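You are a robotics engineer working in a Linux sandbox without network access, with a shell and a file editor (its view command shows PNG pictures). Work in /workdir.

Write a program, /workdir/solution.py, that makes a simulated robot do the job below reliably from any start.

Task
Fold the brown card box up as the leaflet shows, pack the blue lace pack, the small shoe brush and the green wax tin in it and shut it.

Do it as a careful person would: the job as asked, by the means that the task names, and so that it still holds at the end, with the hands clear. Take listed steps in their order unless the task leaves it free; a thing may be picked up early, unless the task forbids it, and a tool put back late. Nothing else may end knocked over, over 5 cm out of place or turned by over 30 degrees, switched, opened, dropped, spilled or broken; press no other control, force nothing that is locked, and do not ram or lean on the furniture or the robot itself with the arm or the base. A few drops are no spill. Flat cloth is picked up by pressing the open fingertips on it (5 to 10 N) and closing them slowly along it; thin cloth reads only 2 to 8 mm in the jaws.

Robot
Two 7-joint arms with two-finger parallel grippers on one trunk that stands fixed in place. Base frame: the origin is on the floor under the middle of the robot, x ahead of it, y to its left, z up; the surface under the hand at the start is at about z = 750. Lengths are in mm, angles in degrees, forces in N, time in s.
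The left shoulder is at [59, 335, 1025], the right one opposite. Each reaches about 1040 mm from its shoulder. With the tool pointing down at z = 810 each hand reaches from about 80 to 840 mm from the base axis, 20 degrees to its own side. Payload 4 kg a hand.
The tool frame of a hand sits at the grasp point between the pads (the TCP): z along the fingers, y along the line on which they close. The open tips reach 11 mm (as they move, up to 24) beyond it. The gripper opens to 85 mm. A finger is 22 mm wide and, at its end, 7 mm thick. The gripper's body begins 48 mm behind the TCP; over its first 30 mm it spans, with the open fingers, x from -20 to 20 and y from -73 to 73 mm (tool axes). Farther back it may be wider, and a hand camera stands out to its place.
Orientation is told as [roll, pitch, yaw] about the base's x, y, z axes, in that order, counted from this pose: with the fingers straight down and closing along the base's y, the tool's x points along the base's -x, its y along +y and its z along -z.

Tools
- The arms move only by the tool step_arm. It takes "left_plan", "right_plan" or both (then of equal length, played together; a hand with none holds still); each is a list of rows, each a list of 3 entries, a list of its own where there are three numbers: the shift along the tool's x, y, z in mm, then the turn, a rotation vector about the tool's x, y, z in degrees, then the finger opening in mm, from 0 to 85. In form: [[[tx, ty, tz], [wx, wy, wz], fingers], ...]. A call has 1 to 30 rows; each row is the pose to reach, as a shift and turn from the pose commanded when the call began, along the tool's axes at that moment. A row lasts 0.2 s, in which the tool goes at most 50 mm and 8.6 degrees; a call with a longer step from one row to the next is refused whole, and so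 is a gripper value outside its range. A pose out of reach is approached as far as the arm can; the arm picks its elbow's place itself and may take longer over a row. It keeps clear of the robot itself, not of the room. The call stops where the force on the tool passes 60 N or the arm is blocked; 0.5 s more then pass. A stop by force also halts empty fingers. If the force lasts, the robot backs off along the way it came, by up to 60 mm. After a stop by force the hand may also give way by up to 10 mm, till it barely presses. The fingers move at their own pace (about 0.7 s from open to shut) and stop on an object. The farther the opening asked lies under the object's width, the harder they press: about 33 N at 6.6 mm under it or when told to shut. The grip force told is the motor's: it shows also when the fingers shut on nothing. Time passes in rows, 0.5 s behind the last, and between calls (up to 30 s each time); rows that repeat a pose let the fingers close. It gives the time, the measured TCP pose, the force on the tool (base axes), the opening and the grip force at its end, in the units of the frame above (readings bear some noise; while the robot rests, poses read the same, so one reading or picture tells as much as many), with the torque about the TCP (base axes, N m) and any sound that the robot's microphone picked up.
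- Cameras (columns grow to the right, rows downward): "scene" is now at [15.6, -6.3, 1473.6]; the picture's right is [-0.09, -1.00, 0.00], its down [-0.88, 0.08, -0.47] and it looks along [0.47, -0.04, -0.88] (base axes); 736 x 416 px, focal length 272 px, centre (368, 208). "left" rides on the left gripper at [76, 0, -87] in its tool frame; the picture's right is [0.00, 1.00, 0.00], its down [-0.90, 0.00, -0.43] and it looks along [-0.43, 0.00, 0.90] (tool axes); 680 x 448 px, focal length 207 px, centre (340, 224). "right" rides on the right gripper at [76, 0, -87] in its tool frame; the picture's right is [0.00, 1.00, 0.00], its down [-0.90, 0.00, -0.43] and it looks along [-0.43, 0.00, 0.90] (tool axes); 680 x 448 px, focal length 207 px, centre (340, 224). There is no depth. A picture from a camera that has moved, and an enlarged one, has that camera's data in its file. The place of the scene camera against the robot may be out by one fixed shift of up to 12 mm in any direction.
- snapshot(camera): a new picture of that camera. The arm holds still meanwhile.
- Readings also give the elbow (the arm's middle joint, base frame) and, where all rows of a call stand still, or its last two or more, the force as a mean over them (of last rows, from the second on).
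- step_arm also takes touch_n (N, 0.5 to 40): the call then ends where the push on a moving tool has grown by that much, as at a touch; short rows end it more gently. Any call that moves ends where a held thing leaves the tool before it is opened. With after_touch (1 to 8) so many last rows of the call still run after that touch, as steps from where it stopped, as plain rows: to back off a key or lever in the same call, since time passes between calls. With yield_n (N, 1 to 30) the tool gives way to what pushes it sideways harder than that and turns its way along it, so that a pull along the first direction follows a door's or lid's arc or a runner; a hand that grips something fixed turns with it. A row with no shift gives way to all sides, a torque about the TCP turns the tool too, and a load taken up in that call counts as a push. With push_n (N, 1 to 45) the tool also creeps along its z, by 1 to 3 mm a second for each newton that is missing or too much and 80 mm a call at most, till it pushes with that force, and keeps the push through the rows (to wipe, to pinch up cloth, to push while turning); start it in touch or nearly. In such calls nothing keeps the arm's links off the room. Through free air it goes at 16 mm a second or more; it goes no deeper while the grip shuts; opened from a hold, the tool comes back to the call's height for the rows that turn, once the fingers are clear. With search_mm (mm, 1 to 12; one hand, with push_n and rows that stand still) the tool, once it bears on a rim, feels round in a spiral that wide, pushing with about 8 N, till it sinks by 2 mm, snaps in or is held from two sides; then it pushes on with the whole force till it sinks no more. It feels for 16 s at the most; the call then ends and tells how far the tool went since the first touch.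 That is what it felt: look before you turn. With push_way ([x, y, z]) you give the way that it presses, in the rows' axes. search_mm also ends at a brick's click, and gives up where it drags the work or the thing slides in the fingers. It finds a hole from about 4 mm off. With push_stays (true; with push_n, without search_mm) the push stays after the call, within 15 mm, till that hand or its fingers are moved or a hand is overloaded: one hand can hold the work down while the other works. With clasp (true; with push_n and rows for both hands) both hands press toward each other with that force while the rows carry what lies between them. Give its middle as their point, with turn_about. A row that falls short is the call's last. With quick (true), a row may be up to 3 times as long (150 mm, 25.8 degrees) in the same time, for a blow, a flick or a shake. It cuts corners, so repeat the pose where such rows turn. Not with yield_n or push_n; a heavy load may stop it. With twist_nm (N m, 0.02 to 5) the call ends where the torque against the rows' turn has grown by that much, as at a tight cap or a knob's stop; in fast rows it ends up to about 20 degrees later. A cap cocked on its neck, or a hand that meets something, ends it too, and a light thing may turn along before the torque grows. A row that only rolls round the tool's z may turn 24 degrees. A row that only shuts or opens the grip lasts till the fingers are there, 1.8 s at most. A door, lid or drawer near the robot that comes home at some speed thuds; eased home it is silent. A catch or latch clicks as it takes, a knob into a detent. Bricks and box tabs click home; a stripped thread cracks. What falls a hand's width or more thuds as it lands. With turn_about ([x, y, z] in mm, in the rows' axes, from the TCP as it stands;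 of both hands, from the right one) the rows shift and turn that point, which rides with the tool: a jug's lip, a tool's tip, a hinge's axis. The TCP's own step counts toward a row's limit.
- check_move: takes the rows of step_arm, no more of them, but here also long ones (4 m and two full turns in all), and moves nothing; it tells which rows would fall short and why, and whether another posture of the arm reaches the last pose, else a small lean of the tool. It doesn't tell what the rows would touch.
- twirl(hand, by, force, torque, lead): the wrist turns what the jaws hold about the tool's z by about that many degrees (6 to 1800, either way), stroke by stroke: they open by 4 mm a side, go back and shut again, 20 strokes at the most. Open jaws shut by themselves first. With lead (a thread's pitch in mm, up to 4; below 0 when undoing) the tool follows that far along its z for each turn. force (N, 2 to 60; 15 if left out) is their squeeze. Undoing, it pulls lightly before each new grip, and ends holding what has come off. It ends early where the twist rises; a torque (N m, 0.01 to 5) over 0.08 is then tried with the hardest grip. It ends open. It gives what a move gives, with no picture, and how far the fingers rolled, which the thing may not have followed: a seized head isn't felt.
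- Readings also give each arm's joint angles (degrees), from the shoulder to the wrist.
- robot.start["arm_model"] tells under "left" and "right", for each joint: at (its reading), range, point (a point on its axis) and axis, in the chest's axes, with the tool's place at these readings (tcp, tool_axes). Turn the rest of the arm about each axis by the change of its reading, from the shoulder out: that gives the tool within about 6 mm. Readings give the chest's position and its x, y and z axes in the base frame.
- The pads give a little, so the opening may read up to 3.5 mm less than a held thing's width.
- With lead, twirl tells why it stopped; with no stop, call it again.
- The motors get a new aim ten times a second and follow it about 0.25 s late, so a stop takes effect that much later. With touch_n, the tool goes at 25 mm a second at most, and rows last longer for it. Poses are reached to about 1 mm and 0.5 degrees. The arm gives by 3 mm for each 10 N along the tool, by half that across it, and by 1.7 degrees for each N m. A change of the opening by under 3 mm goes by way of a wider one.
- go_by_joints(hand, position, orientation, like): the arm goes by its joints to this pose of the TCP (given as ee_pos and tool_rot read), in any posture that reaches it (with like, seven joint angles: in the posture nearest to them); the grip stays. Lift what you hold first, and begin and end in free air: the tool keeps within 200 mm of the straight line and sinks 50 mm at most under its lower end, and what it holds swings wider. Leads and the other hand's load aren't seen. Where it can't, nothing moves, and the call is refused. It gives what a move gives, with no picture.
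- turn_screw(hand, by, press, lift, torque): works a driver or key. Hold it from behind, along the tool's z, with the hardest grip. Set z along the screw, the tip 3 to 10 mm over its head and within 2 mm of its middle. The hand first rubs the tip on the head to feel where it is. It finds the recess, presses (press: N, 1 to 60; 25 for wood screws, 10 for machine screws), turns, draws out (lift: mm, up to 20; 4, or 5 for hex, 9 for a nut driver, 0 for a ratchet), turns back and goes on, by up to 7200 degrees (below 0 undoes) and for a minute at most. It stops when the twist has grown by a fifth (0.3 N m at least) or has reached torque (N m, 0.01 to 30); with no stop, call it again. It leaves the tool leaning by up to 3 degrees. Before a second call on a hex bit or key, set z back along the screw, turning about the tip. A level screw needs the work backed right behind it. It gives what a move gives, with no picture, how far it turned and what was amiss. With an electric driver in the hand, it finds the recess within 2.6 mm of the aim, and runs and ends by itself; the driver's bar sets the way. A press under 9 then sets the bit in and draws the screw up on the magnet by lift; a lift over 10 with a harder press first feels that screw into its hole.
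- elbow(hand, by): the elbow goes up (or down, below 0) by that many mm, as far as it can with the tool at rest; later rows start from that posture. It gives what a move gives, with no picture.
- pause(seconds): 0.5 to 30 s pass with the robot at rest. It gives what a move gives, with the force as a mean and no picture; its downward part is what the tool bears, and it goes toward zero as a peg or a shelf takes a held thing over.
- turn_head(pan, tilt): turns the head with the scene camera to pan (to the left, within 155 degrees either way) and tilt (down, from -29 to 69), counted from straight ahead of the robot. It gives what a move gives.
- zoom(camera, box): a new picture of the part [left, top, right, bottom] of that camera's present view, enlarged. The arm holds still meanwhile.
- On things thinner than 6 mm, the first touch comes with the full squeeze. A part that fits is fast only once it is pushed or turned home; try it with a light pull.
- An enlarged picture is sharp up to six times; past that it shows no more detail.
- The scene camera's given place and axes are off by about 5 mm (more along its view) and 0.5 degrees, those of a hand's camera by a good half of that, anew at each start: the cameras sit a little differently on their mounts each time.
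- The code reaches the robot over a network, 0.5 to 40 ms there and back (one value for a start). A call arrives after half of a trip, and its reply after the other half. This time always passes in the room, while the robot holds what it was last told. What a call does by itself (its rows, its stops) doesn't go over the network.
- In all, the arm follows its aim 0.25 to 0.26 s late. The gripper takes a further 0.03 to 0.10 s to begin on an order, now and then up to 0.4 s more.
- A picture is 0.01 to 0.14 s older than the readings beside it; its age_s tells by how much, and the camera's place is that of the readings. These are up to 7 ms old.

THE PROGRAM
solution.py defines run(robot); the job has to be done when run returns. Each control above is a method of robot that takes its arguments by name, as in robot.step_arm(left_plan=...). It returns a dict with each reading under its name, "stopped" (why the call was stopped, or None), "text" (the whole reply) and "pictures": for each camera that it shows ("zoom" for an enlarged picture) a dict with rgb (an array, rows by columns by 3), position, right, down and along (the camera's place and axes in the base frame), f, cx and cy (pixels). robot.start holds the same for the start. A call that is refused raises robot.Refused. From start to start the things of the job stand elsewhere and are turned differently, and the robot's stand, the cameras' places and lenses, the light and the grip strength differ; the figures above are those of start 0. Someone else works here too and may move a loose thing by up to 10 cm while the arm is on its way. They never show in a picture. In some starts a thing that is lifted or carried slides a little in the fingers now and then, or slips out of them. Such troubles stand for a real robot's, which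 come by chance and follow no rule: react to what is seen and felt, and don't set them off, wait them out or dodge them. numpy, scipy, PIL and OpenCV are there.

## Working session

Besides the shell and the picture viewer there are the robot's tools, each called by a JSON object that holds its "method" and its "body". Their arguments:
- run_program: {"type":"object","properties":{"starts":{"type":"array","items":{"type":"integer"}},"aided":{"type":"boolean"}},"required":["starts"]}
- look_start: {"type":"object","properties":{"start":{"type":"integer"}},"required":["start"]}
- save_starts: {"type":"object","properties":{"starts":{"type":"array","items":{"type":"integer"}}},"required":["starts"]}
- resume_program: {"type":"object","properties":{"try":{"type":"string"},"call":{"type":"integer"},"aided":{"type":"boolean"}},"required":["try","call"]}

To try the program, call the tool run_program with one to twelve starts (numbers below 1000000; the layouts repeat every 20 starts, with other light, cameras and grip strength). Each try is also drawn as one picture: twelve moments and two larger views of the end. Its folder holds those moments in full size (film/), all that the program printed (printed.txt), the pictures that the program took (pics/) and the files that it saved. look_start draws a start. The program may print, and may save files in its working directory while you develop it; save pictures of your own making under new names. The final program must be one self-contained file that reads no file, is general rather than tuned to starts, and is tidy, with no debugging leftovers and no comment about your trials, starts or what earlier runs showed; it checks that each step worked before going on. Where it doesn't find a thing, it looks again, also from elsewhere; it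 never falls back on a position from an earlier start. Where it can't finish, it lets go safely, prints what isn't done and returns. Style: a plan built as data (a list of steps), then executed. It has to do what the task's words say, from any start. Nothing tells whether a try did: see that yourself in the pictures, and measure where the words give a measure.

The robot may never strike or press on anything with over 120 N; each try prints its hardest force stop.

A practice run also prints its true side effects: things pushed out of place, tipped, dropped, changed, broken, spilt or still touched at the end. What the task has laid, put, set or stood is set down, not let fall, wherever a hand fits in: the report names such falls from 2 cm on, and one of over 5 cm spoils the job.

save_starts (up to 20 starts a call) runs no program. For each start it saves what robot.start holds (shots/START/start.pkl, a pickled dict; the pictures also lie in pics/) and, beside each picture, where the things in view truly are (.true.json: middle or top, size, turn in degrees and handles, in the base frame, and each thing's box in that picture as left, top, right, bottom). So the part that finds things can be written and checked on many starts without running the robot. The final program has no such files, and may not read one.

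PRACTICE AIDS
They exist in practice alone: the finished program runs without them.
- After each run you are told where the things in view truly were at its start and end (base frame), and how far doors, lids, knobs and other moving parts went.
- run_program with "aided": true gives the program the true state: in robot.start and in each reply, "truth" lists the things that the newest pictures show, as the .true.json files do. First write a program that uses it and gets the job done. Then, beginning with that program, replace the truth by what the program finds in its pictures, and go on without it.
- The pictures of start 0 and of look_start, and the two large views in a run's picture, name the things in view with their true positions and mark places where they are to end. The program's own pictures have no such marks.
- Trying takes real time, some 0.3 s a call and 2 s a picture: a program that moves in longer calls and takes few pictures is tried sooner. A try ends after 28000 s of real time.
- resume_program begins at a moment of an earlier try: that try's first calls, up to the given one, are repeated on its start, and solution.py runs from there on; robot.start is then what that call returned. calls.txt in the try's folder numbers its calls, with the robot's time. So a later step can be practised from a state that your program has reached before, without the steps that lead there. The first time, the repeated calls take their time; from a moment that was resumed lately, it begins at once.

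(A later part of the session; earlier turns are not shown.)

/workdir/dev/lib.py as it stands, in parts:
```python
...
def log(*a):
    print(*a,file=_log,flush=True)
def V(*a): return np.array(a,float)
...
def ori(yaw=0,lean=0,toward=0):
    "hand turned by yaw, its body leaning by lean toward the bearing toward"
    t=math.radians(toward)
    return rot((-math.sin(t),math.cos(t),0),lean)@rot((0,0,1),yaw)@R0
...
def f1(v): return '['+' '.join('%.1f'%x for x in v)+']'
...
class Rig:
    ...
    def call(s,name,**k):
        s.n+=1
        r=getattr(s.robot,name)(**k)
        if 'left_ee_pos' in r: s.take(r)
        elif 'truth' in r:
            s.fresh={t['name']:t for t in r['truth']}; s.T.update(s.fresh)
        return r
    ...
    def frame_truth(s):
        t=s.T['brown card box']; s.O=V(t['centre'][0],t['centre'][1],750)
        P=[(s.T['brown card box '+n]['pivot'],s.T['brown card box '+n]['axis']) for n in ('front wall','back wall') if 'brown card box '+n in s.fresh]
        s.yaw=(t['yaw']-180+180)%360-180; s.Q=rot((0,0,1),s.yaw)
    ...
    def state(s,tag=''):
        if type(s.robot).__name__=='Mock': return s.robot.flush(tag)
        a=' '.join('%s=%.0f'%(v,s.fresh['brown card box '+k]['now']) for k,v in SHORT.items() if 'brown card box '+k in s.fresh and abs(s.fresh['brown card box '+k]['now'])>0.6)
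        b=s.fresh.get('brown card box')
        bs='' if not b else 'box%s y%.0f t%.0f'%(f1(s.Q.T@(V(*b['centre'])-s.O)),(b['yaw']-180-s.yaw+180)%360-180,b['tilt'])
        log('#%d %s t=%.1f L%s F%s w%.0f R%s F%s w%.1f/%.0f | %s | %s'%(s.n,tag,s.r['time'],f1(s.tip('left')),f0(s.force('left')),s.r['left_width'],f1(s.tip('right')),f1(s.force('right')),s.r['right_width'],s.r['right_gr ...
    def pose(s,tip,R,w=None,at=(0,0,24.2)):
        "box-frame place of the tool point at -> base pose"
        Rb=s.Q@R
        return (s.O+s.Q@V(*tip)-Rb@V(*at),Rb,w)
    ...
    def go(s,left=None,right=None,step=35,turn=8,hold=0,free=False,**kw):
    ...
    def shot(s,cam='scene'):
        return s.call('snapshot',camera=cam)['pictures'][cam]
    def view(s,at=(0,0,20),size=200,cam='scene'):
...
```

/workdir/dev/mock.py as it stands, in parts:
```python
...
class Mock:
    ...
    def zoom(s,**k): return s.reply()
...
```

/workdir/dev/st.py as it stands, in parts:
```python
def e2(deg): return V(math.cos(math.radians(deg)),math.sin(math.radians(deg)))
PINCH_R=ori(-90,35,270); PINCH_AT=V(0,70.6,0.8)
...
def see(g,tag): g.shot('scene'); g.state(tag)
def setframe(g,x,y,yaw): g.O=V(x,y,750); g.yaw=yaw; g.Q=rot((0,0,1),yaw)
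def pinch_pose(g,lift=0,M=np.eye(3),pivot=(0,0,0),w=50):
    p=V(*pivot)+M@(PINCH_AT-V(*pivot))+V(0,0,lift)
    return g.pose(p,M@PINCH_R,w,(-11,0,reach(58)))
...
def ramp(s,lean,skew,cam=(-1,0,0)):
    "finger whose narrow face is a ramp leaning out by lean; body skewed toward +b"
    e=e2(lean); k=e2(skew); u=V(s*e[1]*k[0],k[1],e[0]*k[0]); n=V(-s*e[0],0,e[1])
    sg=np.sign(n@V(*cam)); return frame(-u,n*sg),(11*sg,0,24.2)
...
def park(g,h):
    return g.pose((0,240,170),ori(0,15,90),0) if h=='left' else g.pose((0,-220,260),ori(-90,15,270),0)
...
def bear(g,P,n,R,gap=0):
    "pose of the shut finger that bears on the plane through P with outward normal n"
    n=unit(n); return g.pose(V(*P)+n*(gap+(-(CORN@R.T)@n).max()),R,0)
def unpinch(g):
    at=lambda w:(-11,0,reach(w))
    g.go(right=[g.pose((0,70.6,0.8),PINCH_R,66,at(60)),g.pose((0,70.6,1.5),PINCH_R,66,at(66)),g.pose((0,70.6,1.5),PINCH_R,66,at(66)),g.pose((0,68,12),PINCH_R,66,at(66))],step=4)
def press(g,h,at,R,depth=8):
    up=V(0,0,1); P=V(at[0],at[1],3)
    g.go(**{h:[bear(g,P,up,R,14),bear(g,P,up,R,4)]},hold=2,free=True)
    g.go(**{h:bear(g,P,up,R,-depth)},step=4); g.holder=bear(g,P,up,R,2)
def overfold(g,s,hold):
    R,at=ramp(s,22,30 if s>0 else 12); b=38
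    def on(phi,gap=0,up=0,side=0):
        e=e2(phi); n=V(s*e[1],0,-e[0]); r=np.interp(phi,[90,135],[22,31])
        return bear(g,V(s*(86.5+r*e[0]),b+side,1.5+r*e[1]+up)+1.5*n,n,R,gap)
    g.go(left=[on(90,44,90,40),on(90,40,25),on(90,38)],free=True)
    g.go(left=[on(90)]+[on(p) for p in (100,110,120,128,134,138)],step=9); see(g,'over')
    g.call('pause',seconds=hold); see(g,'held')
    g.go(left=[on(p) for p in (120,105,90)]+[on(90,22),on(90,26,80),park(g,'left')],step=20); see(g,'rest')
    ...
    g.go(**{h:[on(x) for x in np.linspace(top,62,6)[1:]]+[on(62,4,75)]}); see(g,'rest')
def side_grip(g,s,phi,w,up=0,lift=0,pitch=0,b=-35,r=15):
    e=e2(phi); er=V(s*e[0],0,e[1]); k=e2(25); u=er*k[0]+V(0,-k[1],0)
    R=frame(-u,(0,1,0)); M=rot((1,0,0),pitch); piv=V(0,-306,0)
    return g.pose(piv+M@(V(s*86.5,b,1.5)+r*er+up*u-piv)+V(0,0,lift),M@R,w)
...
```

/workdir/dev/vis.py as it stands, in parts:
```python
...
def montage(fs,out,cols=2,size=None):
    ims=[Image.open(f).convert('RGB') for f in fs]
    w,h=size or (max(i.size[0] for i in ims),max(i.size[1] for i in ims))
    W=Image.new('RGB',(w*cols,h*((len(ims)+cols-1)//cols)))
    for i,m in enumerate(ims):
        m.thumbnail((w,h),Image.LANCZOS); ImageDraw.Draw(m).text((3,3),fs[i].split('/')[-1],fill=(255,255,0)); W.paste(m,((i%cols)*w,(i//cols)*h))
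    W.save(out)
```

```bash
cd /workdir/dev; cat mock.py; echo ------; cat dry.py; echo -----; cat show.sh mk.sh; echo ----; cat vis.py
```

```text
"kinematic dry run: reach, joint limits, hand-hand / arm / mast / table clearance"
import numpy as np, pickle, math, sys, copy
from scipy.spatial.transform import Rotation as Rot
from scipy.spatial import cKDTree
R0=np.diag([-1.,1.,-1.])
def rodr(k,t):
    K=np.array([[0,-k[2],k[1]],[k[2],0,-k[0]],[-k[1],k[0],0]]); return np.eye(3)+math.sin(t)*K+(1-math.cos(t))*K@K
class Arm:
    def __init__(s,m):
        s.at=np.radians(m['at']); s.ax=np.array(m['axis']); s.ax/=np.linalg.norm(s.ax,axis=1)[:,None]
        s.pt=np.array(m['point'])+[0,0,1024.8]; s.lim=np.radians(m['range'])
        s.p0=np.array(m['tcp'])+[0,0,1024.8]; s.R0=Rot.from_matrix(np.array(m['tool_axes']).T).as_matrix(); s.q=s.at.copy()
    def fk(s,q):
        R=np.eye(3); t=np.zeros(3); A=[];P=[]
        for i in range(7):
            A.append(R@s.ax[i]); P.append(R@s.pt[i]+t)
            Ri=rodr(s.ax[i],q[i]-s.at[i]); t=t+R@(s.pt[i]-Ri@s.pt[i]); R=R@Ri
        return R@s.p0+t,R@s.R0,np.array(A),np.array(P)
    def ik(s,p,R,it=25):
        q=s.q.copy(); mid=s.lim.mean(1); half=(s.lim[:,1]-s.lim[:,0])/2
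        for k in range(it):
            pp,RR,A,P=s.fk(q)
            e=np.r_[(p-pp)/300,Rot.from_matrix(R@RR.T).as_rotvec()]
            if np.abs(e).max()<3e-4 and k>1: break
            Jm=np.vstack([np.cross(A,pp-P).T/300,A.T])
            u=(q-mid)/half; W=np.ones(7)
            for rep in range(2):
                Jp=(W[:,None]*Jm.T)@np.linalg.inv((Jm*W)@Jm.T+1e-4*np.eye(6))
                dq=Jp@e
                if k<2: dq+=(np.eye(7)-Jp@Jm)@(W*(-0.03*u**7-0.004*(q-s.at)*[0,0,1,0,0,0,0]))
                W=np.where(((q+dq)<s.lim[:,0])|((q+dq)>s.lim[:,1]),0.,W)
            dq*=min(1,0.2/max(1e-9,np.abs(dq).max())); q=np.clip(q+dq,s.lim[:,0],s.lim[:,1])
        s.q=q; pp,RR,A,P=s.fk(q); s.P=P
        return pp,RR
def boxpts(lo,hi,d=9):
    g=[np.linspace(a,b,max(2,int(round((b-a)/d))+1)) for a,b in zip(lo,hi)]
    P=np.stack(np.meshgrid(*g,indexing='ij'),-1).reshape(-1,3)
    return P[(np.isclose(P,lo)|np.isclose(P,hi)).any(1)]
def cyl(r,z0,z1,d=12):
    return np.array([(r*math.cos(t),r*math.sin(t),z) for z in np.arange(z0,z1+1,d) for t in np.linspace(0,6.283,20,endpoint=False)])
BODY=np.vstack([cyl(37.5,-150,-100),cyl(46,-310,-160),boxpts((-57,-16,-120),(-35,16,-82)),boxpts((62,-15,-118),(100,15,-84)),boxpts((38,-47,-185),(80,47,-140)),boxpts((-20,-20,-85),(20,20,-48)),boxpts((-14,-42,-100),(14,42,-75))])
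def reach(w): return 11+math.sqrt(57.5**2-(37-(85-w)/2)**2)-44
_c={}
def hand(w):
    w=int(round(w))
    if w not in _c:
        z=reach(w); h=w/2; k=np.interp(w,[0,40,85],[61,65,73]); kz=np.interp(w,[0,40,85],[-62,-73,-90]); L=[BODY]
        for sg in (1,-1):
            P=[boxpts((-11,h,z-38),(11,h+6.5,z),6),boxpts((-7,h+6.5,z-38),(7,h+13,z-8),6),boxpts((-14,h,z-52),(14,h+28,z-42),8)]
            P+=[np.array([(x,(h+28)*(1-t)+k*t,(z-46)*(1-t)+kz*t) for t in np.linspace(0,1,6) for x in (-16,0,16)])]
            L+=[p*[1,sg,1] for p in P]
        _c[w]=np.vstack(L)
    return _c[w]
def segd(P,a,b):
    d=b-a; t=np.clip((P-a)@d/(d@d),0,1); return np.linalg.norm(P-a-t[:,None]*d,axis=1).min()
class Refused(Exception): pass
class Mock:
    Refused=Refused
    def __init__(s,n=0,out=print):
        s.start=pickle.load(open('/workdir/shots/%d/start.pkl'%n,'rb')); s.arm={h:Arm(s.start['arm_model'][h]) for h in ('left','right')}
        s.cmd={h:s.arm[h].fk(s.arm[h].q)[:2] for h in s.arm}; s.pose=dict(s.cmd); s.w={h:85. for h in s.arm}; s.t=0; s.n=0; s.out=out; s.worst={}; s.tag=''; s.bad=0
        for h in s.arm: s.arm[h].ik(*s.cmd[h])
    def reply(s):
        r={'time':s.t,'stopped':None,'text':'','pictures':dict(s.start['pictures'],zoom=s.start['pictures']['scene'])}
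        for h in s.arm:
            p,R=s.pose[h]; r.update({h+'_ee_pos':p.tolist(),h+'_tool_rot':Rot.from_matrix(R@R0.T).as_euler('xyz',degrees=True).tolist(),h+'_wrist_force':[0,0,0],h+'_moment':[0,0,0],h+'_width':s.w[h],h+'_grasp_force':0,h+'_joint angles':np.degrees(s.arm[h].q).tolist()})
        return r
    def note(s,k,v): s.worst[k]=min(s.worst.get(k,1e9),v)
    def flush(s,tag):
        W=s.worst; lim={'hh':12,'arm':25,'mast':20,'tab':4,'Lj':3,'Rj':3,'Lw':0,'Rw':0,'Lreach':-1,'Rreach':-1,'leaf':10,'wall':0}
        bad=[k for k in W if W[k]<lim[k]]; s.bad+=bool(bad)
        s.out('%-14s t=%3.0f %s %s'%(tag,s.t,' '.join('%s=%.0f'%kv for kv in W.items() if kv[1]<lim[kv[0]]+45 and not (kv[0].endswith('reach') and kv[1]>-1)),('BAD '+','.join(bad)+' L'+str(np.degrees(s.arm['left'].q).round().astype(int).tolist())+' R'+str(np.degrees(s.arm['right'].q).round().astype(int).tolist())) if bad else '')); s.worst={}
    def check(s):
        C={}
        for h in s.arm:
            p,R=s.pose[h]; C[h]=p+hand(s.w[h])@R.T; A=s.arm[h]; H=h[0].upper()
            s.note(H+'j',np.degrees(np.minimum(A.q-A.lim[:,0],A.lim[:,1]-A.q).min()))
            s.note('tab',(p+BODY@R.T)[:,2].min()-750)
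            s.note('mast',min(segd(np.vstack([C[h]]),np.array([0,0,700.]),np.array([0,0,1500.]))-35,segd(np.linspace(A.P[3],A.P[5],12),np.array([0,0,700.]),np.array([0,0,1500.]))-35-48))
            if hasattr(s,'foot'): Q=C[h][C[h][:,2]<1030]; s.note('leaf',((s.foot+0.73*(Q[:,2]-750)-Q[:,0])*0.81).min() if len(Q) else 999)
        s.note('wall',min(480-C['left'][:,1].max(),480-55-s.arm['left'].P[3:6,1].max()))
        s.note('hh',cKDTree(C['left']).query(C['right'][::2])[0].min()-3)
        L,Rr=s.arm['left'].P,s.arm['right'].P
        for P,Q,c in ((L,Rr,C['right']),(Rr,L,C['left'])):
            s.note('arm',min(segd(c,P[3],P[5])-50,segd(np.linspace(Q[3],Q[5],10),P[3],P[5])-100))
    def step_arm(s,left_plan=None,right_plan=None,**kw):
        plans={h:p for h,p in (('left',left_plan),('right',right_plan)) if p}; base=dict(s.cmd)
        for i in range(len(next(iter(plans.values())))):
            for h,pl in plans.items():
                t,w,o=pl[i]; p0,Rb=base[h]; p=p0+Rb@np.array(t); R=Rb@Rot.from_rotvec(np.radians(w)).as_matrix()
                assert np.linalg.norm(p-s.cmd[h][0])<50.01 and np.degrees(Rot.from_matrix(R@s.cmd[h][1].T).magnitude())<(24.01 if np.linalg.norm(w[:2])<1e-6 else 8.61),(h,i)
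                s.cmd[h]=(p,R); s.w[h]=o; pp,RR=s.arm[h].ik(p,R)
                s.note(h[0].upper()+'reach',-max(np.linalg.norm(pp-p),np.degrees(Rot.from_matrix(R@RR.T).magnitude())))
                s.pose[h]=(p,R)
            s.t+=.2; s.check()
        s.t+=.5; return s.reply()
    def go_by_joints(s,hand,position,orientation,like):
        A=s.arm[hand]; A.q=np.radians(like); p=np.array(position); R=Rot.from_euler('xyz',orientation,degrees=True).as_matrix()@R0
        A.ik(p,R,100); s.cmd[hand]=s.pose[hand]=(p,R); s.t+=3; s.check(); return s.reply()
    def pause(s,seconds): s.t+=seconds; return s.reply()
    def snapshot(s,camera): return s.reply()
    def zoom(s,**k): return s.reply()
    def turn_head(s,**k): return s.reply()
------
import sys,os; sys.path.insert(0,'/workdir/dev'); os.chdir('/tmp')
from mock import Mock
ns={}; exec(open('/workdir/solution.py').read(),ns)
for a in sys.argv[1:]:
    x0,y0,foot=map(float,a.split(',')); print('==',a)
    m=Mock(0); m.foot=foot; ns['run'](m,x0,y0)
-----
#!/bin/bash
rm -f /workdir/tmp/m1.png; cd /workdir/runs; d=$(ls -d * | tail -1); echo $d; cat $d/log.txt; cd ../dev; python3 -c "
from vis import *
fs=sorted(glob.glob('../runs/$d/pics/*zoom.png'))[-${1:-6}:]
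if fs: montage(fs,'../tmp/m1.png',2 if len(fs)<5 else 3,(736,416) if len(fs)<5 else (552,312))"
#!/bin/bash
cd /workdir/dev; cat lib.py "$@" > ../solution.py; python3 -m py_compile ../solution.py && echo ok
----
import numpy as np, json, cv2, math, glob
from PIL import Image, ImageDraw
def load(f):
    c=json.load(open(f[:-4]+'.json')); c={k:(np.array(v) if isinstance(v,list) else v) for k,v in c.items()}
    c['rgb']=np.array(Image.open(f).convert('RGB')); return c
def proj(c,P):
    d=P-c['position']; z=d@c['along']
    return c['cx']+c['f']*(d@c['right'])/z,c['cy']+c['f']*(d@c['down'])/z
def rect(c,O,yaw,ar,br,s,z=753):
    "rows: a descending, cols: b descending"
    a=np.arange(ar[1],ar[0],-1/s); b=np.arange(br[1],br[0],-1/s)
    B,A=np.meshgrid(b,a); t=math.radians(yaw)
    P=np.stack([O[0]+A*math.cos(t)-B*math.sin(t),O[1]+A*math.sin(t)+B*math.cos(t),np.full_like(A,z)],-1)
    u,v=proj(c,P)
    return cv2.remap(c['rgb'],(u-.5).astype('f4'),(v-.5).astype('f4'),cv2.INTER_LINEAR)
def montage(fs,out,cols=2,size=None):
    ims=[Image.open(f).convert('RGB') for f in fs]
    w,h=size or (max(i.size[0] for i in ims),max(i.size[1] for i in ims))
    W=Image.new('RGB',(w*cols,h*((len(ims)+cols-1)//cols)))
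    for i,m in enumerate(ims):
        m.thumbnail((w,h),Image.LANCZOS); ImageDraw.Draw(m).text((3,3),fs[i].split('/')[-1],fill=(255,255,0)); W.paste(m,((i%cols)*w,(i//cols)*h))
    W.save(out)
```

```bash
cd /workdir; ls runs; ls runs/020_start0 runs/020_start0/pics | head -80; cat runs/020_start0/log.txt; cat runs/022_start0/log.txt; ls tmp
```

```text
002_start0
003_start0
004_start0
005_start0
006_start0
007_start0
008_start0
009_start0
010_start0
011_start0
012_start0
013_start0
014_start4
015_start0
016_start0
017_start0
018_start0
019_start0
020_start0
021_start0
022_start0
023_start0
runs/020_start0:
calls.txt
film
film.png
log.txt
pics
printed.txt
solution.py

runs/020_start0/pics:
043_scene.json
043_scene.png
044_scene.json
044_scene.png
046_scene.json
046_scene.png
050_scene.json
050_scene.png
054_scene.json
054_scene.png
057_scene.json
057_scene.png
060_scene.json
060_scene.png
064_scene.json
064_scene.png
066_scene.json
066_scene.png
069_scene.json
069_scene.png
073_scene.json
073_scene.png
075_scene.json
075_scene.png
080_scene.json
080_scene.png
084_scene.json
084_scene.png
085_scene.json
085_scene.png
086_zoom.json
086_zoom.png
088_scene.json
088_scene.png
092_scene.json
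092_scene.png
095_scene.json
095_scene.png
098_scene.json
098_scene.png
103_scene.json
103_scene.png
107_scene.json
107_scene.png
109_scene.json
109_scene.png
110_zoom.json
110_zoom.png
#3 free t=43.0 L[-0.7 239.1 169.6] F[0 -1 0] w0 R[0.8 80.5 12.9] F[0.4 0.3 -0.3] w65.9/0 | SF=47 SN=46 | box[0.0 2.0 2.0] y0 t0
#7 press t=46.9 L[-0.9 239.2 169.8] F[0 0 -1] w0 R[-0.1 -35.7 8.4] F[-3.7 -1.1 19.0] w0.3/24 | SF=47 SN=46 | box[0.0 2.0 1.0] y0 t0
#10 over t=52.4 L[72.6 40.3 29.9] F[3 -1 1] w0 R[-0.3 -35.1 8.5] F[-3.0 0.2 19.4] w0.3/23 | SF=130 SN=46 | box[0.0 2.0 1.0] y0 t0
#12 held t=62.9 L[72.0 40.4 30.0] F[3 -0 -0] w0 R[-0.2 -35.1 8.5] F[-3.7 -0.3 20.1] w0.3/23 | SF=130 SN=46 | box[0.0 2.0 1.0] y0 t0
#14 rest t=68.1 L[0.0 240.8 170.5] F[0 -0 1] w0 R[-0.2 -35.1 8.5] F[-2.0 -0.2 19.2] w0.3/23 | SF=77 SN=46 | box[0.0 2.0 1.0] y0 t0
#17 over t=73.8 L[-69.1 38.5 27.8] F[-4 -0 0] w0 R[2.6 -35.4 8.5] F[-0.7 1.1 19.0] w0.3/23 | SF=76 SN=130 | box[3.0 2.0 1.0] y-1 t0
#19 held t=78.3 L[-68.7 38.5 27.7] F[-3 -0 0] w0 R[2.6 -35.4 8.5] F[1.0 1.5 18.4] w0.3/23 | SF=76 SN=130 | box[4.0 2.0 1.0] y-1 t0
#21 rest t=83.5 L[0.6 241.3 170.6] F[0 -0 -0] w0 R[2.5 -35.4 8.5] F[0.3 -0.3 19.3] w0.3/23 | SF=76 SN=74 | box[4.0 2.0 1.0] y-1 t0
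   resync left [0.6 1.9 -0.5]
#24 ear t=89.5 L[-65.9 37.7 29.6] F[0 -1 1] w0 R[2.5 -35.5 8.5] F[0.0 0.5 18.8] w0.3/24 | SF=76 SN=68 EfN=161 | box[4.0 2.0 1.0] y-1 t0
#26 rest t=91.7 L[-85.9 111.7 102.8] F[-0 -1 -1] w0 R[2.5 -35.5 8.5] F[0.7 0.4 18.6] w0.3/23 | SF=76 SN=68 EfN=82 | box[4.0 2.0 1.0] y-1 t0
#30 ear t=99.3 L[64.6 37.5 28.9] F[-0 -0 1] w0 R[2.5 -35.5 8.5] F[0.2 0.6 19.1] w0.3/23 | SF=72 SN=68 EfF=154 EfN=82 | box[4.0 2.0 1.0] y-1 t0
#33 rest t=106.0 L[79.8 112.1 102.1] F[-0 -0 -1] w0 R[2.5 -35.5 8.5] F[1.1 0.2 17.7] w0.3/23 | SF=72 SN=68 EfF=89 EfN=82 | box[3.0 2.0 1.0] y-1 t0
#37 swap t=109.3 L[-0.9 238.2 171.5] F[0 -0 1] w0 R[1.0 -150.7 129.8] F[0.7 -0.2 0.3] w0.3/26 | SF=72 SN=68 | box[3.0 2.0 1.0] y-1 t0
#41 press t=114.3 L[0.7 20.8 3.1] F[-1 1 8] w0 R[0.8 -150.7 129.9] F[0.5 0.8 -0.4] w0.3/26 | SF=72 SN=68 EfF=89 EfN=82 | box[3.0 1.0 1.0] y-1 t0
#44 ear t=120.3 L[1.0 20.6 3.1] F[-1 1 7] w0 R[-68.8 -43.0 27.7] F[1.0 -0.1 0.1] w0.3/26 | SF=72 SN=68 EbN=158 EfF=89 EfN=82 | box[3.0 1.0 1.0] y-1 t0
#47 rest t=125.0 L[1.1 20.6 3.1] F[-1 1 8] w0 R[-89.6 -110.2 99.4] F[0.7 -0.2 -0.3] w0.3/26 | SF=72 SN=68 EbN=88 EfF=89 EfN=82 | box[3.0 1.0 1.0] y-1 t0
#51 ear t=131.8 L[1.1 20.6 3.1] F[-1 2 7] w0 R[65.0 -42.8 27.0] F[0.2 -0.9 0.2] w0.3/27 | SF=72 SN=68 EbF=152 EbN=88 EfF=89 EfN=82 | box[3.0 1.0 1.0] y-1 t0
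#54 rest t=142.4 L[1.2 20.5 3.1] F[-1 2 8] w0 R[83.5 -110.0 101.0] F[-0.5 -0.3 -0.1] w0.3/26 | SF=71 SN=68 EbF=89 EbN=88 EfF=89 EfN=82 | box[3.0 1.0 1.0] y-1 t0
#56 done t=145.3 L[0.5 239.3 170.8] F[0 -0 0] w0 R[1.1 -220.8 259.3] F[0.3 -0.4 -0.5] w0.3/26 | EbF=89 EbN=88 EfF=89 EfN=82 | box[3.0 1.0 1.0] y-1 t0
   J  [15 21 -9 103 -14 51 -14] [-52 18 -43 95 -3 74 101]
#6 grip t=160.1 L[51.1 216.1 93.6] F[1 0 0] w0 R[90.7 -35.4 16.9] F[-0.2 0.3 -0.3] w3.1/28 | SF=73 SN=68 EbF=89 EbN=88 EfF=89 | box[-0.0 1.0 2.0] y0 t0
#8 lift t=162.1 L[50.7 194.2 6.5] F[0 -0 -1] w0 R[89.4 -36.9 38.7] F[-0.4 -0.7 -0.7] w3.1/28 | BW=1 SF=73 EbF=89 EbN=88 EfF=89 EfN=82 LID=1 | box[-1.0 1.0 20.0] y0 t5
#10 under t=162.8 L[50.8 176.2 6.5] F[0 -0 -0] w0 R[89.4 -36.7 38.6] F[-0.6 0.5 -0.5] w3.1/27 | BW=1 SF=73 EbF=89 EbN=88 EfF=89 EfN=82 LID=1 | box[-1.0 1.0 20.0] y0 t5
#14 fw30 t=164.8 L[49.8 163.1 36.8] F[-0 1 -2] w0 R[87.6 -34.8 17.4] F[-1.7 -1.0 8.1] w3.1/28 | SF=88 EbF=89 EbN=88 EfF=89 EfN=82 FW=25 WT=9 IW=8 | box[-0.0 1.0 1.0] y0 t0
#16 fw78 t=166.5 L[50.0 101.8 84.6] F[-0 1 -1] w0 R[87.7 -34.9 17.4] F[-0.6 -0.9 7.8] w3.1/28 | SF=88 EbF=89 EbN=88 EfF=89 EfN=82 FW=72 WT=7 IW=6 | box[-0.0 1.0 1.0] y0 t0
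#19 r30 t=167.9 L[20.3 72.1 80.6] F[-0 2 2] w15 R[88.1 -36.4 17.1] F[-0.6 -3.6 9.1] w3.1/28 | SF=88 SN=68 EbF=89 EbN=88 EfF=90 EfN=94 FW=91 WT=12 IW=10 | box[1.0 -2.0 1.0] y1 t0
#22 r90 t=170.2 L[11.8 57.5 48.8] F[0 2 4] w42 R[88.1 -36.4 17.1] F[-0.9 -2.8 7.8] w3.1/27 | SF=88 SN=78 EbF=89 EbN=88 EfF=100 EfN=117 FW=91 WT=64 IW=12 | box[1.0 -2.0 1.0] y1 t0
#25 r135 t=171.6 L[3.9 56.8 37.1] F[1 -0 20] w39 R[87.7 -36.3 17.2] F[-1.8 -2.4 8.1] w3.1/28 | SF=88 SN=92 EbF=89 EbN=88 EfF=97 EfN=119 FW=91 WT=81 IW=18 | box[0.0 -2.0 1.0] y1 t0
#28 r175 t=173.5 L[3.2 58.3 42.8] F[9 -7 32] w34 R[87.5 -36.0 17.1] F[-0.6 -1.4 7.9] w3.1/28 | SF=88 SN=92 EbF=89 EbN=88 EfF=94 EfN=117 FW=90 WT=78 IW=23 | box[0.0 -1.0 1.0] y1 t0
#30 pinch t=174.8 L[2.9 58.6 43.3] F[6 -1 35] w34 R[87.5 -36.0 17.1] F[-0.8 -1.9 7.8] w3.1/28 | SF=88 SN=92 EbF=89 EbN=88 EfF=92 EfN=116 FW=90 WT=74 IW=29 | box[0.0 -1.0 1.0] y1 t0
brown card box wall top [-1.3 75.0 49.0]
brown card box inner wall [-1.2 68.0 51.0]
brown card box left back ear [88.3 -73.5 26.0]
brown card box front wall [-1.3 75.0 1.0]
brown card box left side [86.0 -0.5 1.0]
brown card box left front ear [85.7 73.5 26.0]
brown card box right front ear [-87.2 70.5 26.0]
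brown card box back wall [1.4 -78.0 1.0]
brown card box right side [-87.0 -2.5 1.0]
brown card box right back ear [-84.7 -75.5 26.0]
brown card box left lid wing [84.4 -196.6 2.0]
a.png
m0.png
m1.png
m10.png
m2.png
rect.npy
```

View /workdir/start0/pics/000_scene.png

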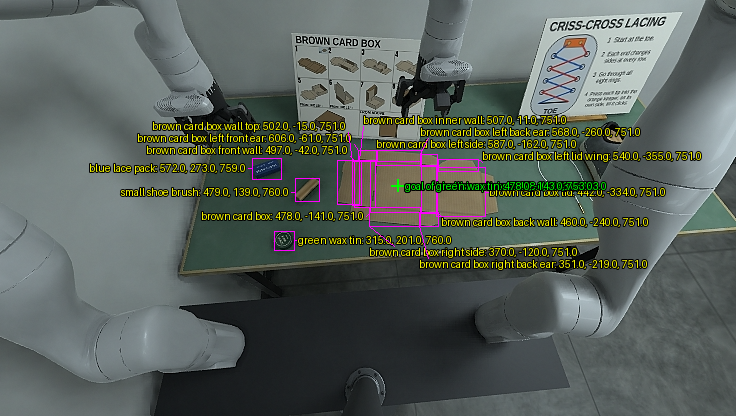

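```bash
cd /workdir; ls runs/002_start0/pics runs/003_start0/pics; cat runs/022_start0/solution.py | sed -n '/^def run/,$p'; cat runs/020_start0/solution.py | sed -n '/^def run/,$p';  cat runs/019_start0/solution.py | sed -n '/^def run/,$p'
```

```text
runs/002_start0/pics:
000_left.json
000_left.png
000_right.json
000_right.png
000_scene.json
000_scene.png
002_zoom.json
002_zoom.png
003_zoom.json
003_zoom.png
004_zoom.json
004_zoom.png
005_zoom.json
005_zoom.png
006_zoom.json
006_zoom.png
007_scene.json
007_scene.png

runs/003_start0/pics:
000_left.json
000_left.png
000_right.json
000_right.png
000_scene.json
000_scene.png
002_right.json
002_right.png
003_zoom.json
003_zoom.png
004_zoom.json
004_zoom.png
005_zoom.json
005_zoom.png
006_zoom.json
006_zoom.png
028_scene.json
028_scene.png
029_zoom.json
029_zoom.png
042_zoom.json
042_zoom.png
def run(robot,x0=433,y0=-149):
    g=Rig(robot); g.shot('scene'); setframe(g,x0,y0,-1)
    if type(robot).__name__=='Mock':
        g.go(right=park(g,'right'),left=park(g,'left')); g.state('pre')
    else: g.w['right']=0; g.w['left']=0
    s=1; g.home('left',g.pose((0,240,170),ori(180,15,90)),[20,30,0,100,0,45,-20]); J(g)
    g.go(right=side_grip(g,s,73,34,up=90))
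    g.go(right=[side_grip(g,s,73,34,up=70),side_grip(g,s,73,34)],left=front_tip(g,0,50,out=40,up=110),free=True,hold=1)
    g.go(right=[side_grip(g,s,73,w) for w in (24,14,0)],hold=2); see(g,'grip')
    g.go(right=side_grip(g,s,77,0,pitch=4.2,lift=2),left=[front_tip(g,0,50,out=25,up=60),front_tip(g,0,50,out=18,lift=23)],step=15); see(g,'lift')
    g.go(left=front_tip(g,0,50,lift=23)); see(g,'under'); g.view((0,60,20),350)
    for chunk in ((4,8,12,16,20,25,30),(38,46,54,62,70,78)):
        f=lambda p:max(0,1-p/20)
        g.go(left=[front_tip(g,p,50,lift=23*f(p)) for p in chunk],right=[side_grip(g,s,88-11*f(p),0,pitch=4.2*f(p),lift=2*f(p)-3*(1-f(p))) for p in chunk]); see(g,'fw%d'%chunk[-1])
    g.view((0,60,20),350)
    g.go(left=[roll_pose(g,0,30,w=20)]+[roll_pose(g,x,20) for x in (10,20,30)]); see(g,'r30'); g.view((0,60,20),300)
    g.go(left=[roll_pose(g,x,10) for x in (40,50,60,70,80,90)]); see(g,'r90'); g.view((0,60,20),300)
    g.go(left=[roll_pose(g,x,0) for x in (100,110,120,135)]); see(g,'r135'); g.view((0,60,20),300)
    g.go(left=[roll_pose(g,x) for x in (145,155,165,175)]); see(g,'r175')
    g.go(left=[roll_pose(g,180,w=0)],hold=3); see(g,'pinch'); g.view((0,60,20),300)
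    for k,v in g.fresh.items():
        if 'pivot' in v: log(k,f1(g.Q.T@(V(*v['pivot'])-g.O)))
def run(robot,x0=430,y0=-150):
    g=Rig(robot); g.shot('scene'); setframe(g,x0,y0,0)
    if type(robot).__name__=='Mock':
        g.go(right=pinch_pose(g),left=park(g,'left')); g.state('pre')
    else: g.w['right']=50; g.w['left']=0
    unpinch(g); see(g,'free')
    g.go(right=g.pose((0,10,30),PINCH_R,0)); press(g,'right',(0,-35),PINCH_R); see(g,'press')
    overfold(g,1,10); overfold(g,-1,4)
    ear(g,'left',-1,1,74,160,0,0); g.go(left=g.pose((0,130,100),ori(0),0))
    ear(g,'left',1,1,78,160,4,0); g.view((0,0,20),350)
    g.go(left=park(g,'left'),right=[g.holder,g.pose((0,-60,100),PINCH_R,0),g.pose((0,-150,130),ori(-60),0)]); see(g,'swap')
    H=ori(0,18,90); g.go(left=g.pose((0,25,100),H,0)); press(g,'left',(0,22),H); see(g,'press')
    ear(g,'right',-1,-1,74,160,2,-20); g.go(right=g.pose((0,-130,100),ori(-20),0))
    ear(g,'right',1,-1,78,160,8,-20); 
    g.go(left=[g.holder,g.pose((0,25,100),H,0),park(g,'left')],right=park(g,'right')); see(g,'done'); g.view((0,0,20),350)
def run(robot,x0=430,y0=-150):
    g=Rig(robot); g.shot('scene')
    if type(robot).__name__=='Mock': setframe(g,478,-141,-11)
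    else: g.frame_truth()
    pinch(g); carry(g,x0,y0,0); g.go(left=park(g,'left'))
    raise_side(g,1,134.5)
    raise_side(g,-1,88)
```

View /workdir/runs/020_start0/pics/110_zoom.png

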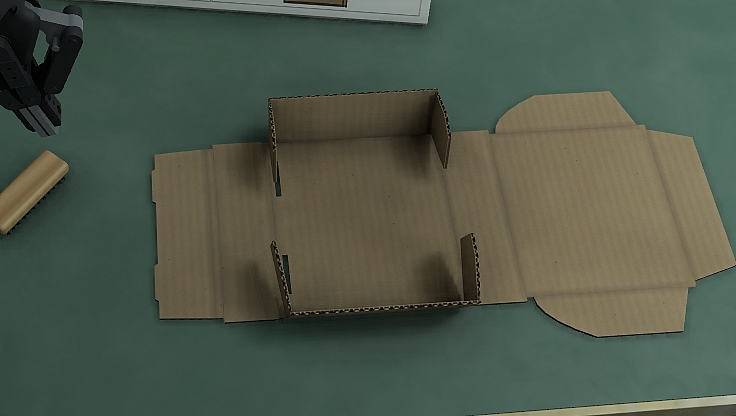

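```bash
cd /workdir/dev; python3 -c "
from vis import *
montage(sorted(glob.glob('../runs/002_start0/pics/*zoom.png'))[:4],'../tmp/m1.png',2)"
```

```text
(no output)
```

View /workdir/tmp/m1.png

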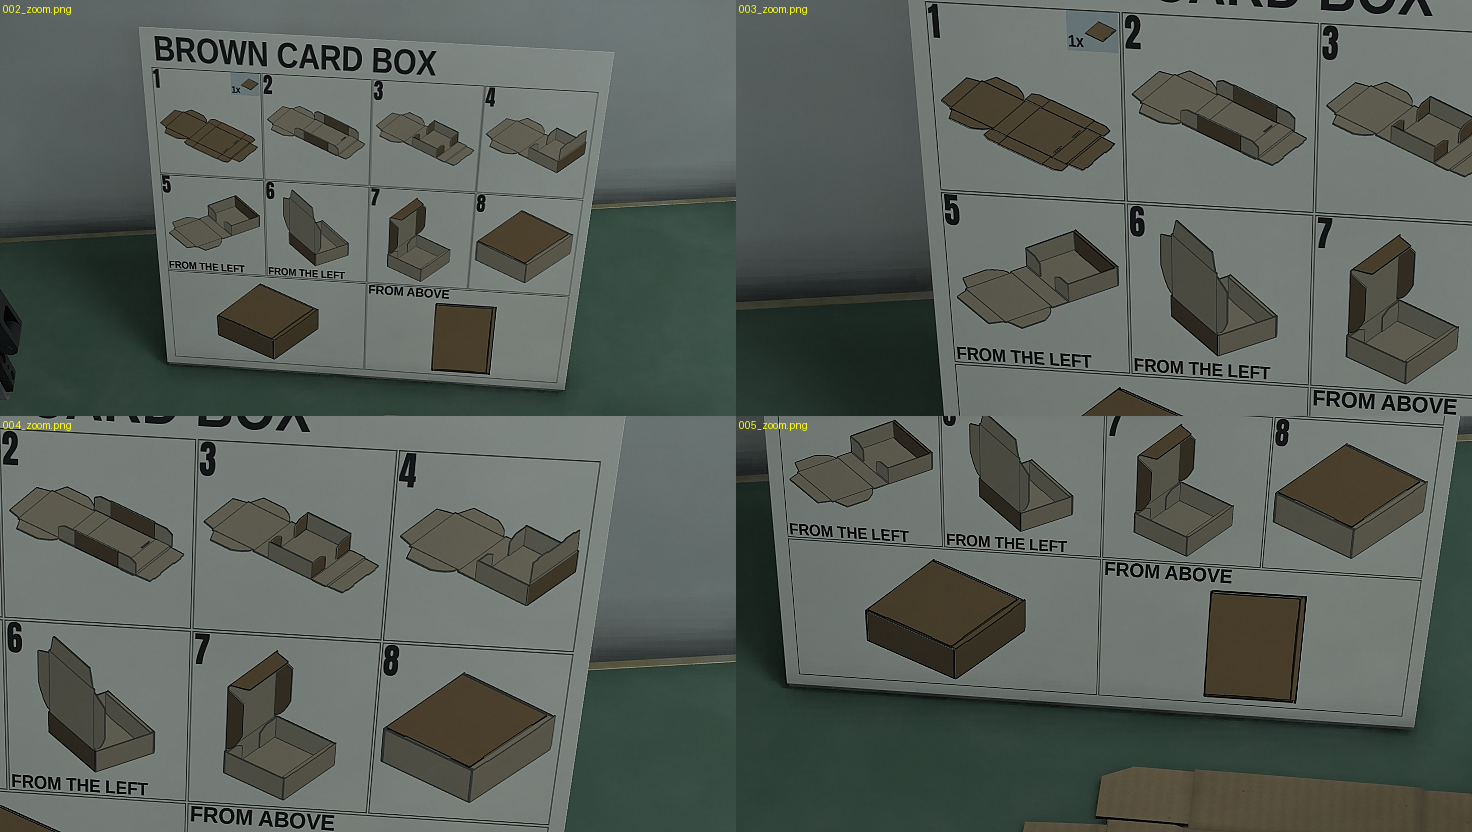

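```bash
cd /workdir/dev; python3 - <<'E'
s=open('st.py').read()
a=s.index('def overfold'); b=s.index('def side_grip')
s=s[:a]+'''def overfold(g,s,hold,top=162):
    R,at=ramp(s,20 if s>0 else 18,30 if s>0 else 12); b=38 if s>0 else 30
    def on(phi,gap=0,up=0,side=0):
        e=e2(phi); n=V(s*e[1],0,-e[0]); r=np.interp(phi,[90,135],[22,34])
        return bear(g,V(s*(86.5+r*e[0]),b+side,1.5+r*e[1]+up)+1.5*n,n,R,gap)
    g.go(left=[on(90,44,90,40),on(90,40,25),on(90,38)],free=True)
    g.go(left=[on(90)]+[on(p) for p in np.linspace(100,top,9)],step=12); see(g,'over')
    g.call('pause',seconds=hold); see(g,'held')
    g.go(left=[on(p) for p in (140,120,105,90)]+[on(90,14),on(90,20,80)],step=20); see(g,'rest')
def ear(g,h,s,t,phi,top,hold,yaw,first=-30):
    e=e2(phi); er=V(s*e[0],0,e[1]); ni=V(-s*e[1],0,e[0]); B=V(0,t,0); rho=43 if t>0 else 38
    R=ori(yaw,6,0)
    def on(eps,gap=0,up=0):
        c=e2(eps); o=B*c[1]-ni*c[0]
        return bear(g,V(s*86.5,74*t,1.5)+(21+up)*er+rho*(B*c[0]+ni*c[1])+1.5*o,o,R,gap)
    g.go(**{h:[on(first,14,70),on(first,12)]},free=True)
    g.go(**{h:[on(x) for x in np.linspace(first,top,15)]}); see(g,'ear')
    if hold: g.call('pause',seconds=hold)
    g.go(**{h:[on(x) for x in np.linspace(top,62,6)[1:]]+[on(62,4,75)]}); see(g,'rest')
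'''+s[b:]
open('st.py','w').write(s)
E
cat > e2.py <<'E'
def reframe(g):
    if type(g.robot).__name__!='Mock': g.shot('scene'); g.frame_truth(); log('   frame',f1(g.O),g.yaw)
def run(robot,x0=430,y0=-150):
    g=Rig(robot); g.shot('scene'); setframe(g,x0,y0,0)
    if type(robot).__name__=='Mock':
        g.go(right=pinch_pose(g),left=park(g,'left')); g.state('pre')
    else: g.w['right']=50; g.w['left']=0
    unpinch(g); reframe(g)
    g.go(right=g.pose((0,10,30),PINCH_R,0)); press(g,'right',(0,-35),PINCH_R); see(g,'press')
    overfold(g,1,5); g.go(left=g.pose((0,130,110),ori(0),0)); overfold(g,-1,5); reframe(g); g.view((0,0,20),350)
    ear(g,'left',-1,1,88,160,1,0); g.go(left=g.pose((0,130,100),ori(0),0))
    ear(g,'left',1,1,88,160,1,0); g.view((0,0,20),350)
    g.go(left=park(g,'left'),right=[g.holder,g.pose((0,-60,100),PINCH_R,0),g.pose((0,-150,130),ori(-60),0)]); see(g,'swap'); reframe(g)
    H=ori(0,22,90); g.go(left=g.pose((0,25,100),H,0)); press(g,'left',(0,26),H,10); see(g,'press')
    ear(g,'right',-1,-1,88,160,2,-20); g.go(right=g.pose((0,-130,100),ori(-20),0))
    ear(g,'right',1,-1,88,160,2,-20); 
    g.go(left=[g.holder,g.pose((0,25,100),H,0),park(g,'left')],right=park(g,'right')); see(g,'done'); g.view((0,0,20),350)
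E
./mk.sh st.py e2.py; python3 dry.py 430,-150,660
```

```text
ok
== 430,-150,660
pre            t=  3 Lj=13 Rj=26 
press          t=  8 Lj=24 tab=49 Rj=25 
over           t= 14 Lj=25 tab=49 Rj=25 
held           t= 19  
rest           t= 22 Lj=28 tab=49 Rj=25 
over           t= 28 Lj=28 tab=49 Rj=25 hh=54 
held           t= 33  
rest           t= 36 Lj=32 tab=49 Rj=25 hh=56 
ear            t= 41 Lj=39 tab=49 Rj=25 hh=18 
rest           t= 45 tab=49 Rj=25 hh=21 
ear            t= 51 Lj=34 tab=49 Rj=25 hh=29 
rest           t= 54 Lj=44 tab=49 Rj=25 hh=39 
swap           t= 57 Lj=33 Rj=25 wall=45 
press          t= 62 Lj=38 Rj=33 
ear            t= 67 Rj=11 hh=2 BAD hh L[21, 53, -33, 96, 24, 23, 119] R[-8, 40, -43, 119, 37, 41, 101]
rest           t= 71 Rj=23 hh=8 BAD hh L[21, 53, -33, 96, 24, 23, 119] R[-27, 30, -53, 119, 28, 52, 117]
ear            t= 78 Rj=29 hh=30 
rest           t= 82 Rj=44 hh=39 
done           t= 85 Lj=36 Rj=43 wall=39 
```

```bash
cd /workdir/dev; sed -i 's/    R=ori(yaw,6,0)/    R=ori(yaw,8,40*t)/' st.py; sed -i "s/,2,-20)/,2,-5)/g; s/ori(-20)/ori(-5)/" e2.py; ./mk.sh st.py e2.py; python3 dry.py 430,-150,660 400,-60,660 | grep -E "BAD|=="
```

```text
ok
== 430,-150,660
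ear            t= 68 Rj=10 hh=9 BAD hh L[21, 53, -34, 96, 26, 23, 118] R[-16, 42, -48, 121, 38, 38, 118]
rest           t= 72 Rj=22 hh=10 BAD hh L[21, 53, -34, 96, 26, 23, 118] R[-36, 34, -61, 119, 29, 51, 134]
== 400,-60,660
swap           t= 57 Lj=23 Rj=19 wall=-14 BAD wall L[-36, 25, -62, 113, 11, 49, 150] R[-12, 23, -41, 114, 20, 50, 80]
press          t= 62 Lj=29 Rj=31 wall=-4 BAD wall L[12, 48, -34, 112, 28, 14, 120] R[-12, 23, -41, 114, 20, 50, 80]
ear            t= 68 Lj=33 Rj=11 hh=9 BAD hh L[12, 48, -34, 112, 28, 14, 120] R[0, 42, -46, 119, 37, 37, 105]
rest           t= 72 Lj=33 Rj=21 hh=10 BAD hh L[12, 48, -34, 112, 28, 14, 120] R[-20, 32, -60, 120, 28, 47, 119]
done           t= 85 Lj=28 Rj=42 wall=-26 BAD wall L[-38, 27, -66, 113, 14, 50, 147] R[-52, 12, -55, 103, -5, 70, 90]
```

```bash
cd /workdir/dev; sed -i "s/press(g,'left',(0,26),H,10)/press(g,'left',(0,50),H,12)/; s/g.pose((0,25,100),H,0)/g.pose((0,50,100),H,0)/g; s/H=ori(0,22,90)/H=ori(0,15,90)/" e2.py; ./mk.sh st.py e2.py; python3 dry.py 430,-150,660 | grep -E "BAD|==|ear"
```

```text
ok
== 430,-150,660
ear            t= 41 Lj=37 tab=49 Rj=25 hh=26 
ear            t= 51 Lj=40 tab=49 Rj=25 hh=44 
ear            t= 67 Rj=10 hh=20 
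ear            t= 78 Rj=29 hh=39 
```

{"method": "resume_program", "body": {"try": "019_start0", "call": 35, "aided": true}}

```text
start 0: the program ran to its end; ended at 129 s after 62 calls; force stops 0; side effects: none; picture: runs/024_start0/film.png
truly, at the start (base frame, mm): brown card box middle [478.0, -141.0, 751.0], turned 169.0 degrees; blue lace pack middle [572.0, 273.0, 759.0], turned 110.0 degrees; brown card box inside top [478.0, -143.0, 753.0], turned 169.0 degrees; small shoe brush middle [479.0, 139.0, 760.0], turned -42.0 degrees; green wax tin middle [315.0, 201.0, 760.0], turned 30.0 degrees; brown card box back wall middle [460.0, -240.0, 751.0], turned to -0.0 degrees (shut 90.0, open 0.0); brown card box left side middle [587.0, -162.0, 751.0], turned to 0.0 degrees (shut 90.0, open 0.0); brown card box left back ear middle [568.0, -260.0, 751.0], turned to 0.0 degrees (shut 90.0, open 0.0); brown card box front wall middle [497.0, -42.0, 751.0], turned to -0.0 degrees (shut 90.0, open 0.0); brown card box right side middle [370.0, -120.0, 751.0], turned to 0.0 degrees (shut 90.0, open 0.0); brown card box left front ear middle [606.0, -61.0, 751.0], turned to -0.0 degrees (shut 90.0, open 0.0); brown card box lid middle [442.0, -334.0, 751.0], turned to 0.0 degrees (shut 90.0, open 0.0); brown card box right back ear middle [351.0, -219.0, 751.0], turned to 0.0 degrees (shut 90.0, open 0.0); brown card box left lid wing middle [540.0, -355.0, 751.0], turned to 0.0 degrees (shut 90.0, open 0.0); brown card box wall top middle [502.0, -15.0, 751.0], turned to -0.0 degrees (shut 90.0, open 0.0); brown card box inner wall middle [507.0, 11.0, 751.0], turned to 0.0 degrees (shut 90.0, open 0.0)
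truly, at the end (base frame, mm): brown card box middle [435.0, -150.0, 752.0], turned 178.0 degrees; blue lace pack middle [572.0, 273.0, 759.0], turned 110.0 degrees; brown card box inside top [435.0, -151.0, 753.0], turned 178.0 degrees; small shoe brush middle [479.0, 139.0, 760.0], turned -42.0 degrees; green wax tin middle [315.0, 201.0, 760.0], turned 30.0 degrees; brown card box inner wall middle [440.0, 5.0, 752.0], turned to -0.0 degrees (shut 90.0, open 0.0); brown card box wall top middle [439.0, -22.0, 752.0], turned to 0.7 degrees (shut 90.0, open 0.0); brown card box front wall middle [438.0, -49.0, 752.0], turned to 0.0 degrees (shut 90.0, open 0.0); brown card box left front ear middle [501.0, -74.0, 781.0], turned to 81.9 degrees (shut 90.0, open 0.0); brown card box right front ear middle [376.0, -72.0, 780.0], turned to 84.4 degrees (shut 90.0, open 0.0); brown card box lid middle [429.0, -346.0, 751.0], turned to 0.0 degrees (shut 90.0, open 0.0); brown card box lid flap middle [426.0, -437.0, 752.0], turned to 0.0 degrees (shut 90.0, open 0.0); brown card box left lid wing middle [529.0, -352.0, 752.0], turned to 0.5 degrees (shut 90.0, open 0.0); brown card box right lid wing middle [329.0, -346.0, 752.0], turned to 0.3 degrees (shut 90.0, open 0.0); brown card box left back ear middle [498.0, -227.0, 781.0], turned to 85.9 degrees (shut 90.0, open 0.0); brown card box right back ear middle [369.0, -222.0, 780.0], turned to 86.6 degrees (shut 90.0, open 0.0)
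truly, parts that move: brown card box back wall turns from 90 (shut) to 0 (open) degrees: -0 at the start, -0.2 to 0.2 on the way, 0 at the end; brown card box left side turns from 90 (shut) to 0 (open) degrees: 0 at the start, 0 to 146.7 on the way, 77.7 at the end; brown card box left back ear turns from 90 (shut) to 0 (open) degrees: 0 at the start, -27.9 to 154.2 on the way, 85.9 at the end; brown card box front wall turns from 90 (shut) to 0 (open) degrees: -0 at the start, -0 to 0.6 on the way, 0 at the end; brown card box right side turns from 90 (shut) to 0 (open) degrees: 0 at the start, 0 to 150.2 on the way, 79.6 at the end; brown card box left front ear turns from 90 (shut) to 0 (open) degrees: -0 at the start, -27.9 to 152.4 on the way, 81.9 at the end; brown card box lid turns from 90 (shut) to 0 (open) degrees: 0 at the start, -0.2 to 0.1 on the way, 0 at the end; brown card box right back ear turns from 90 (shut) to 0 (open) degrees: 0 at the start, -42.1 to 156.2 on the way, 86.6 at the end
```

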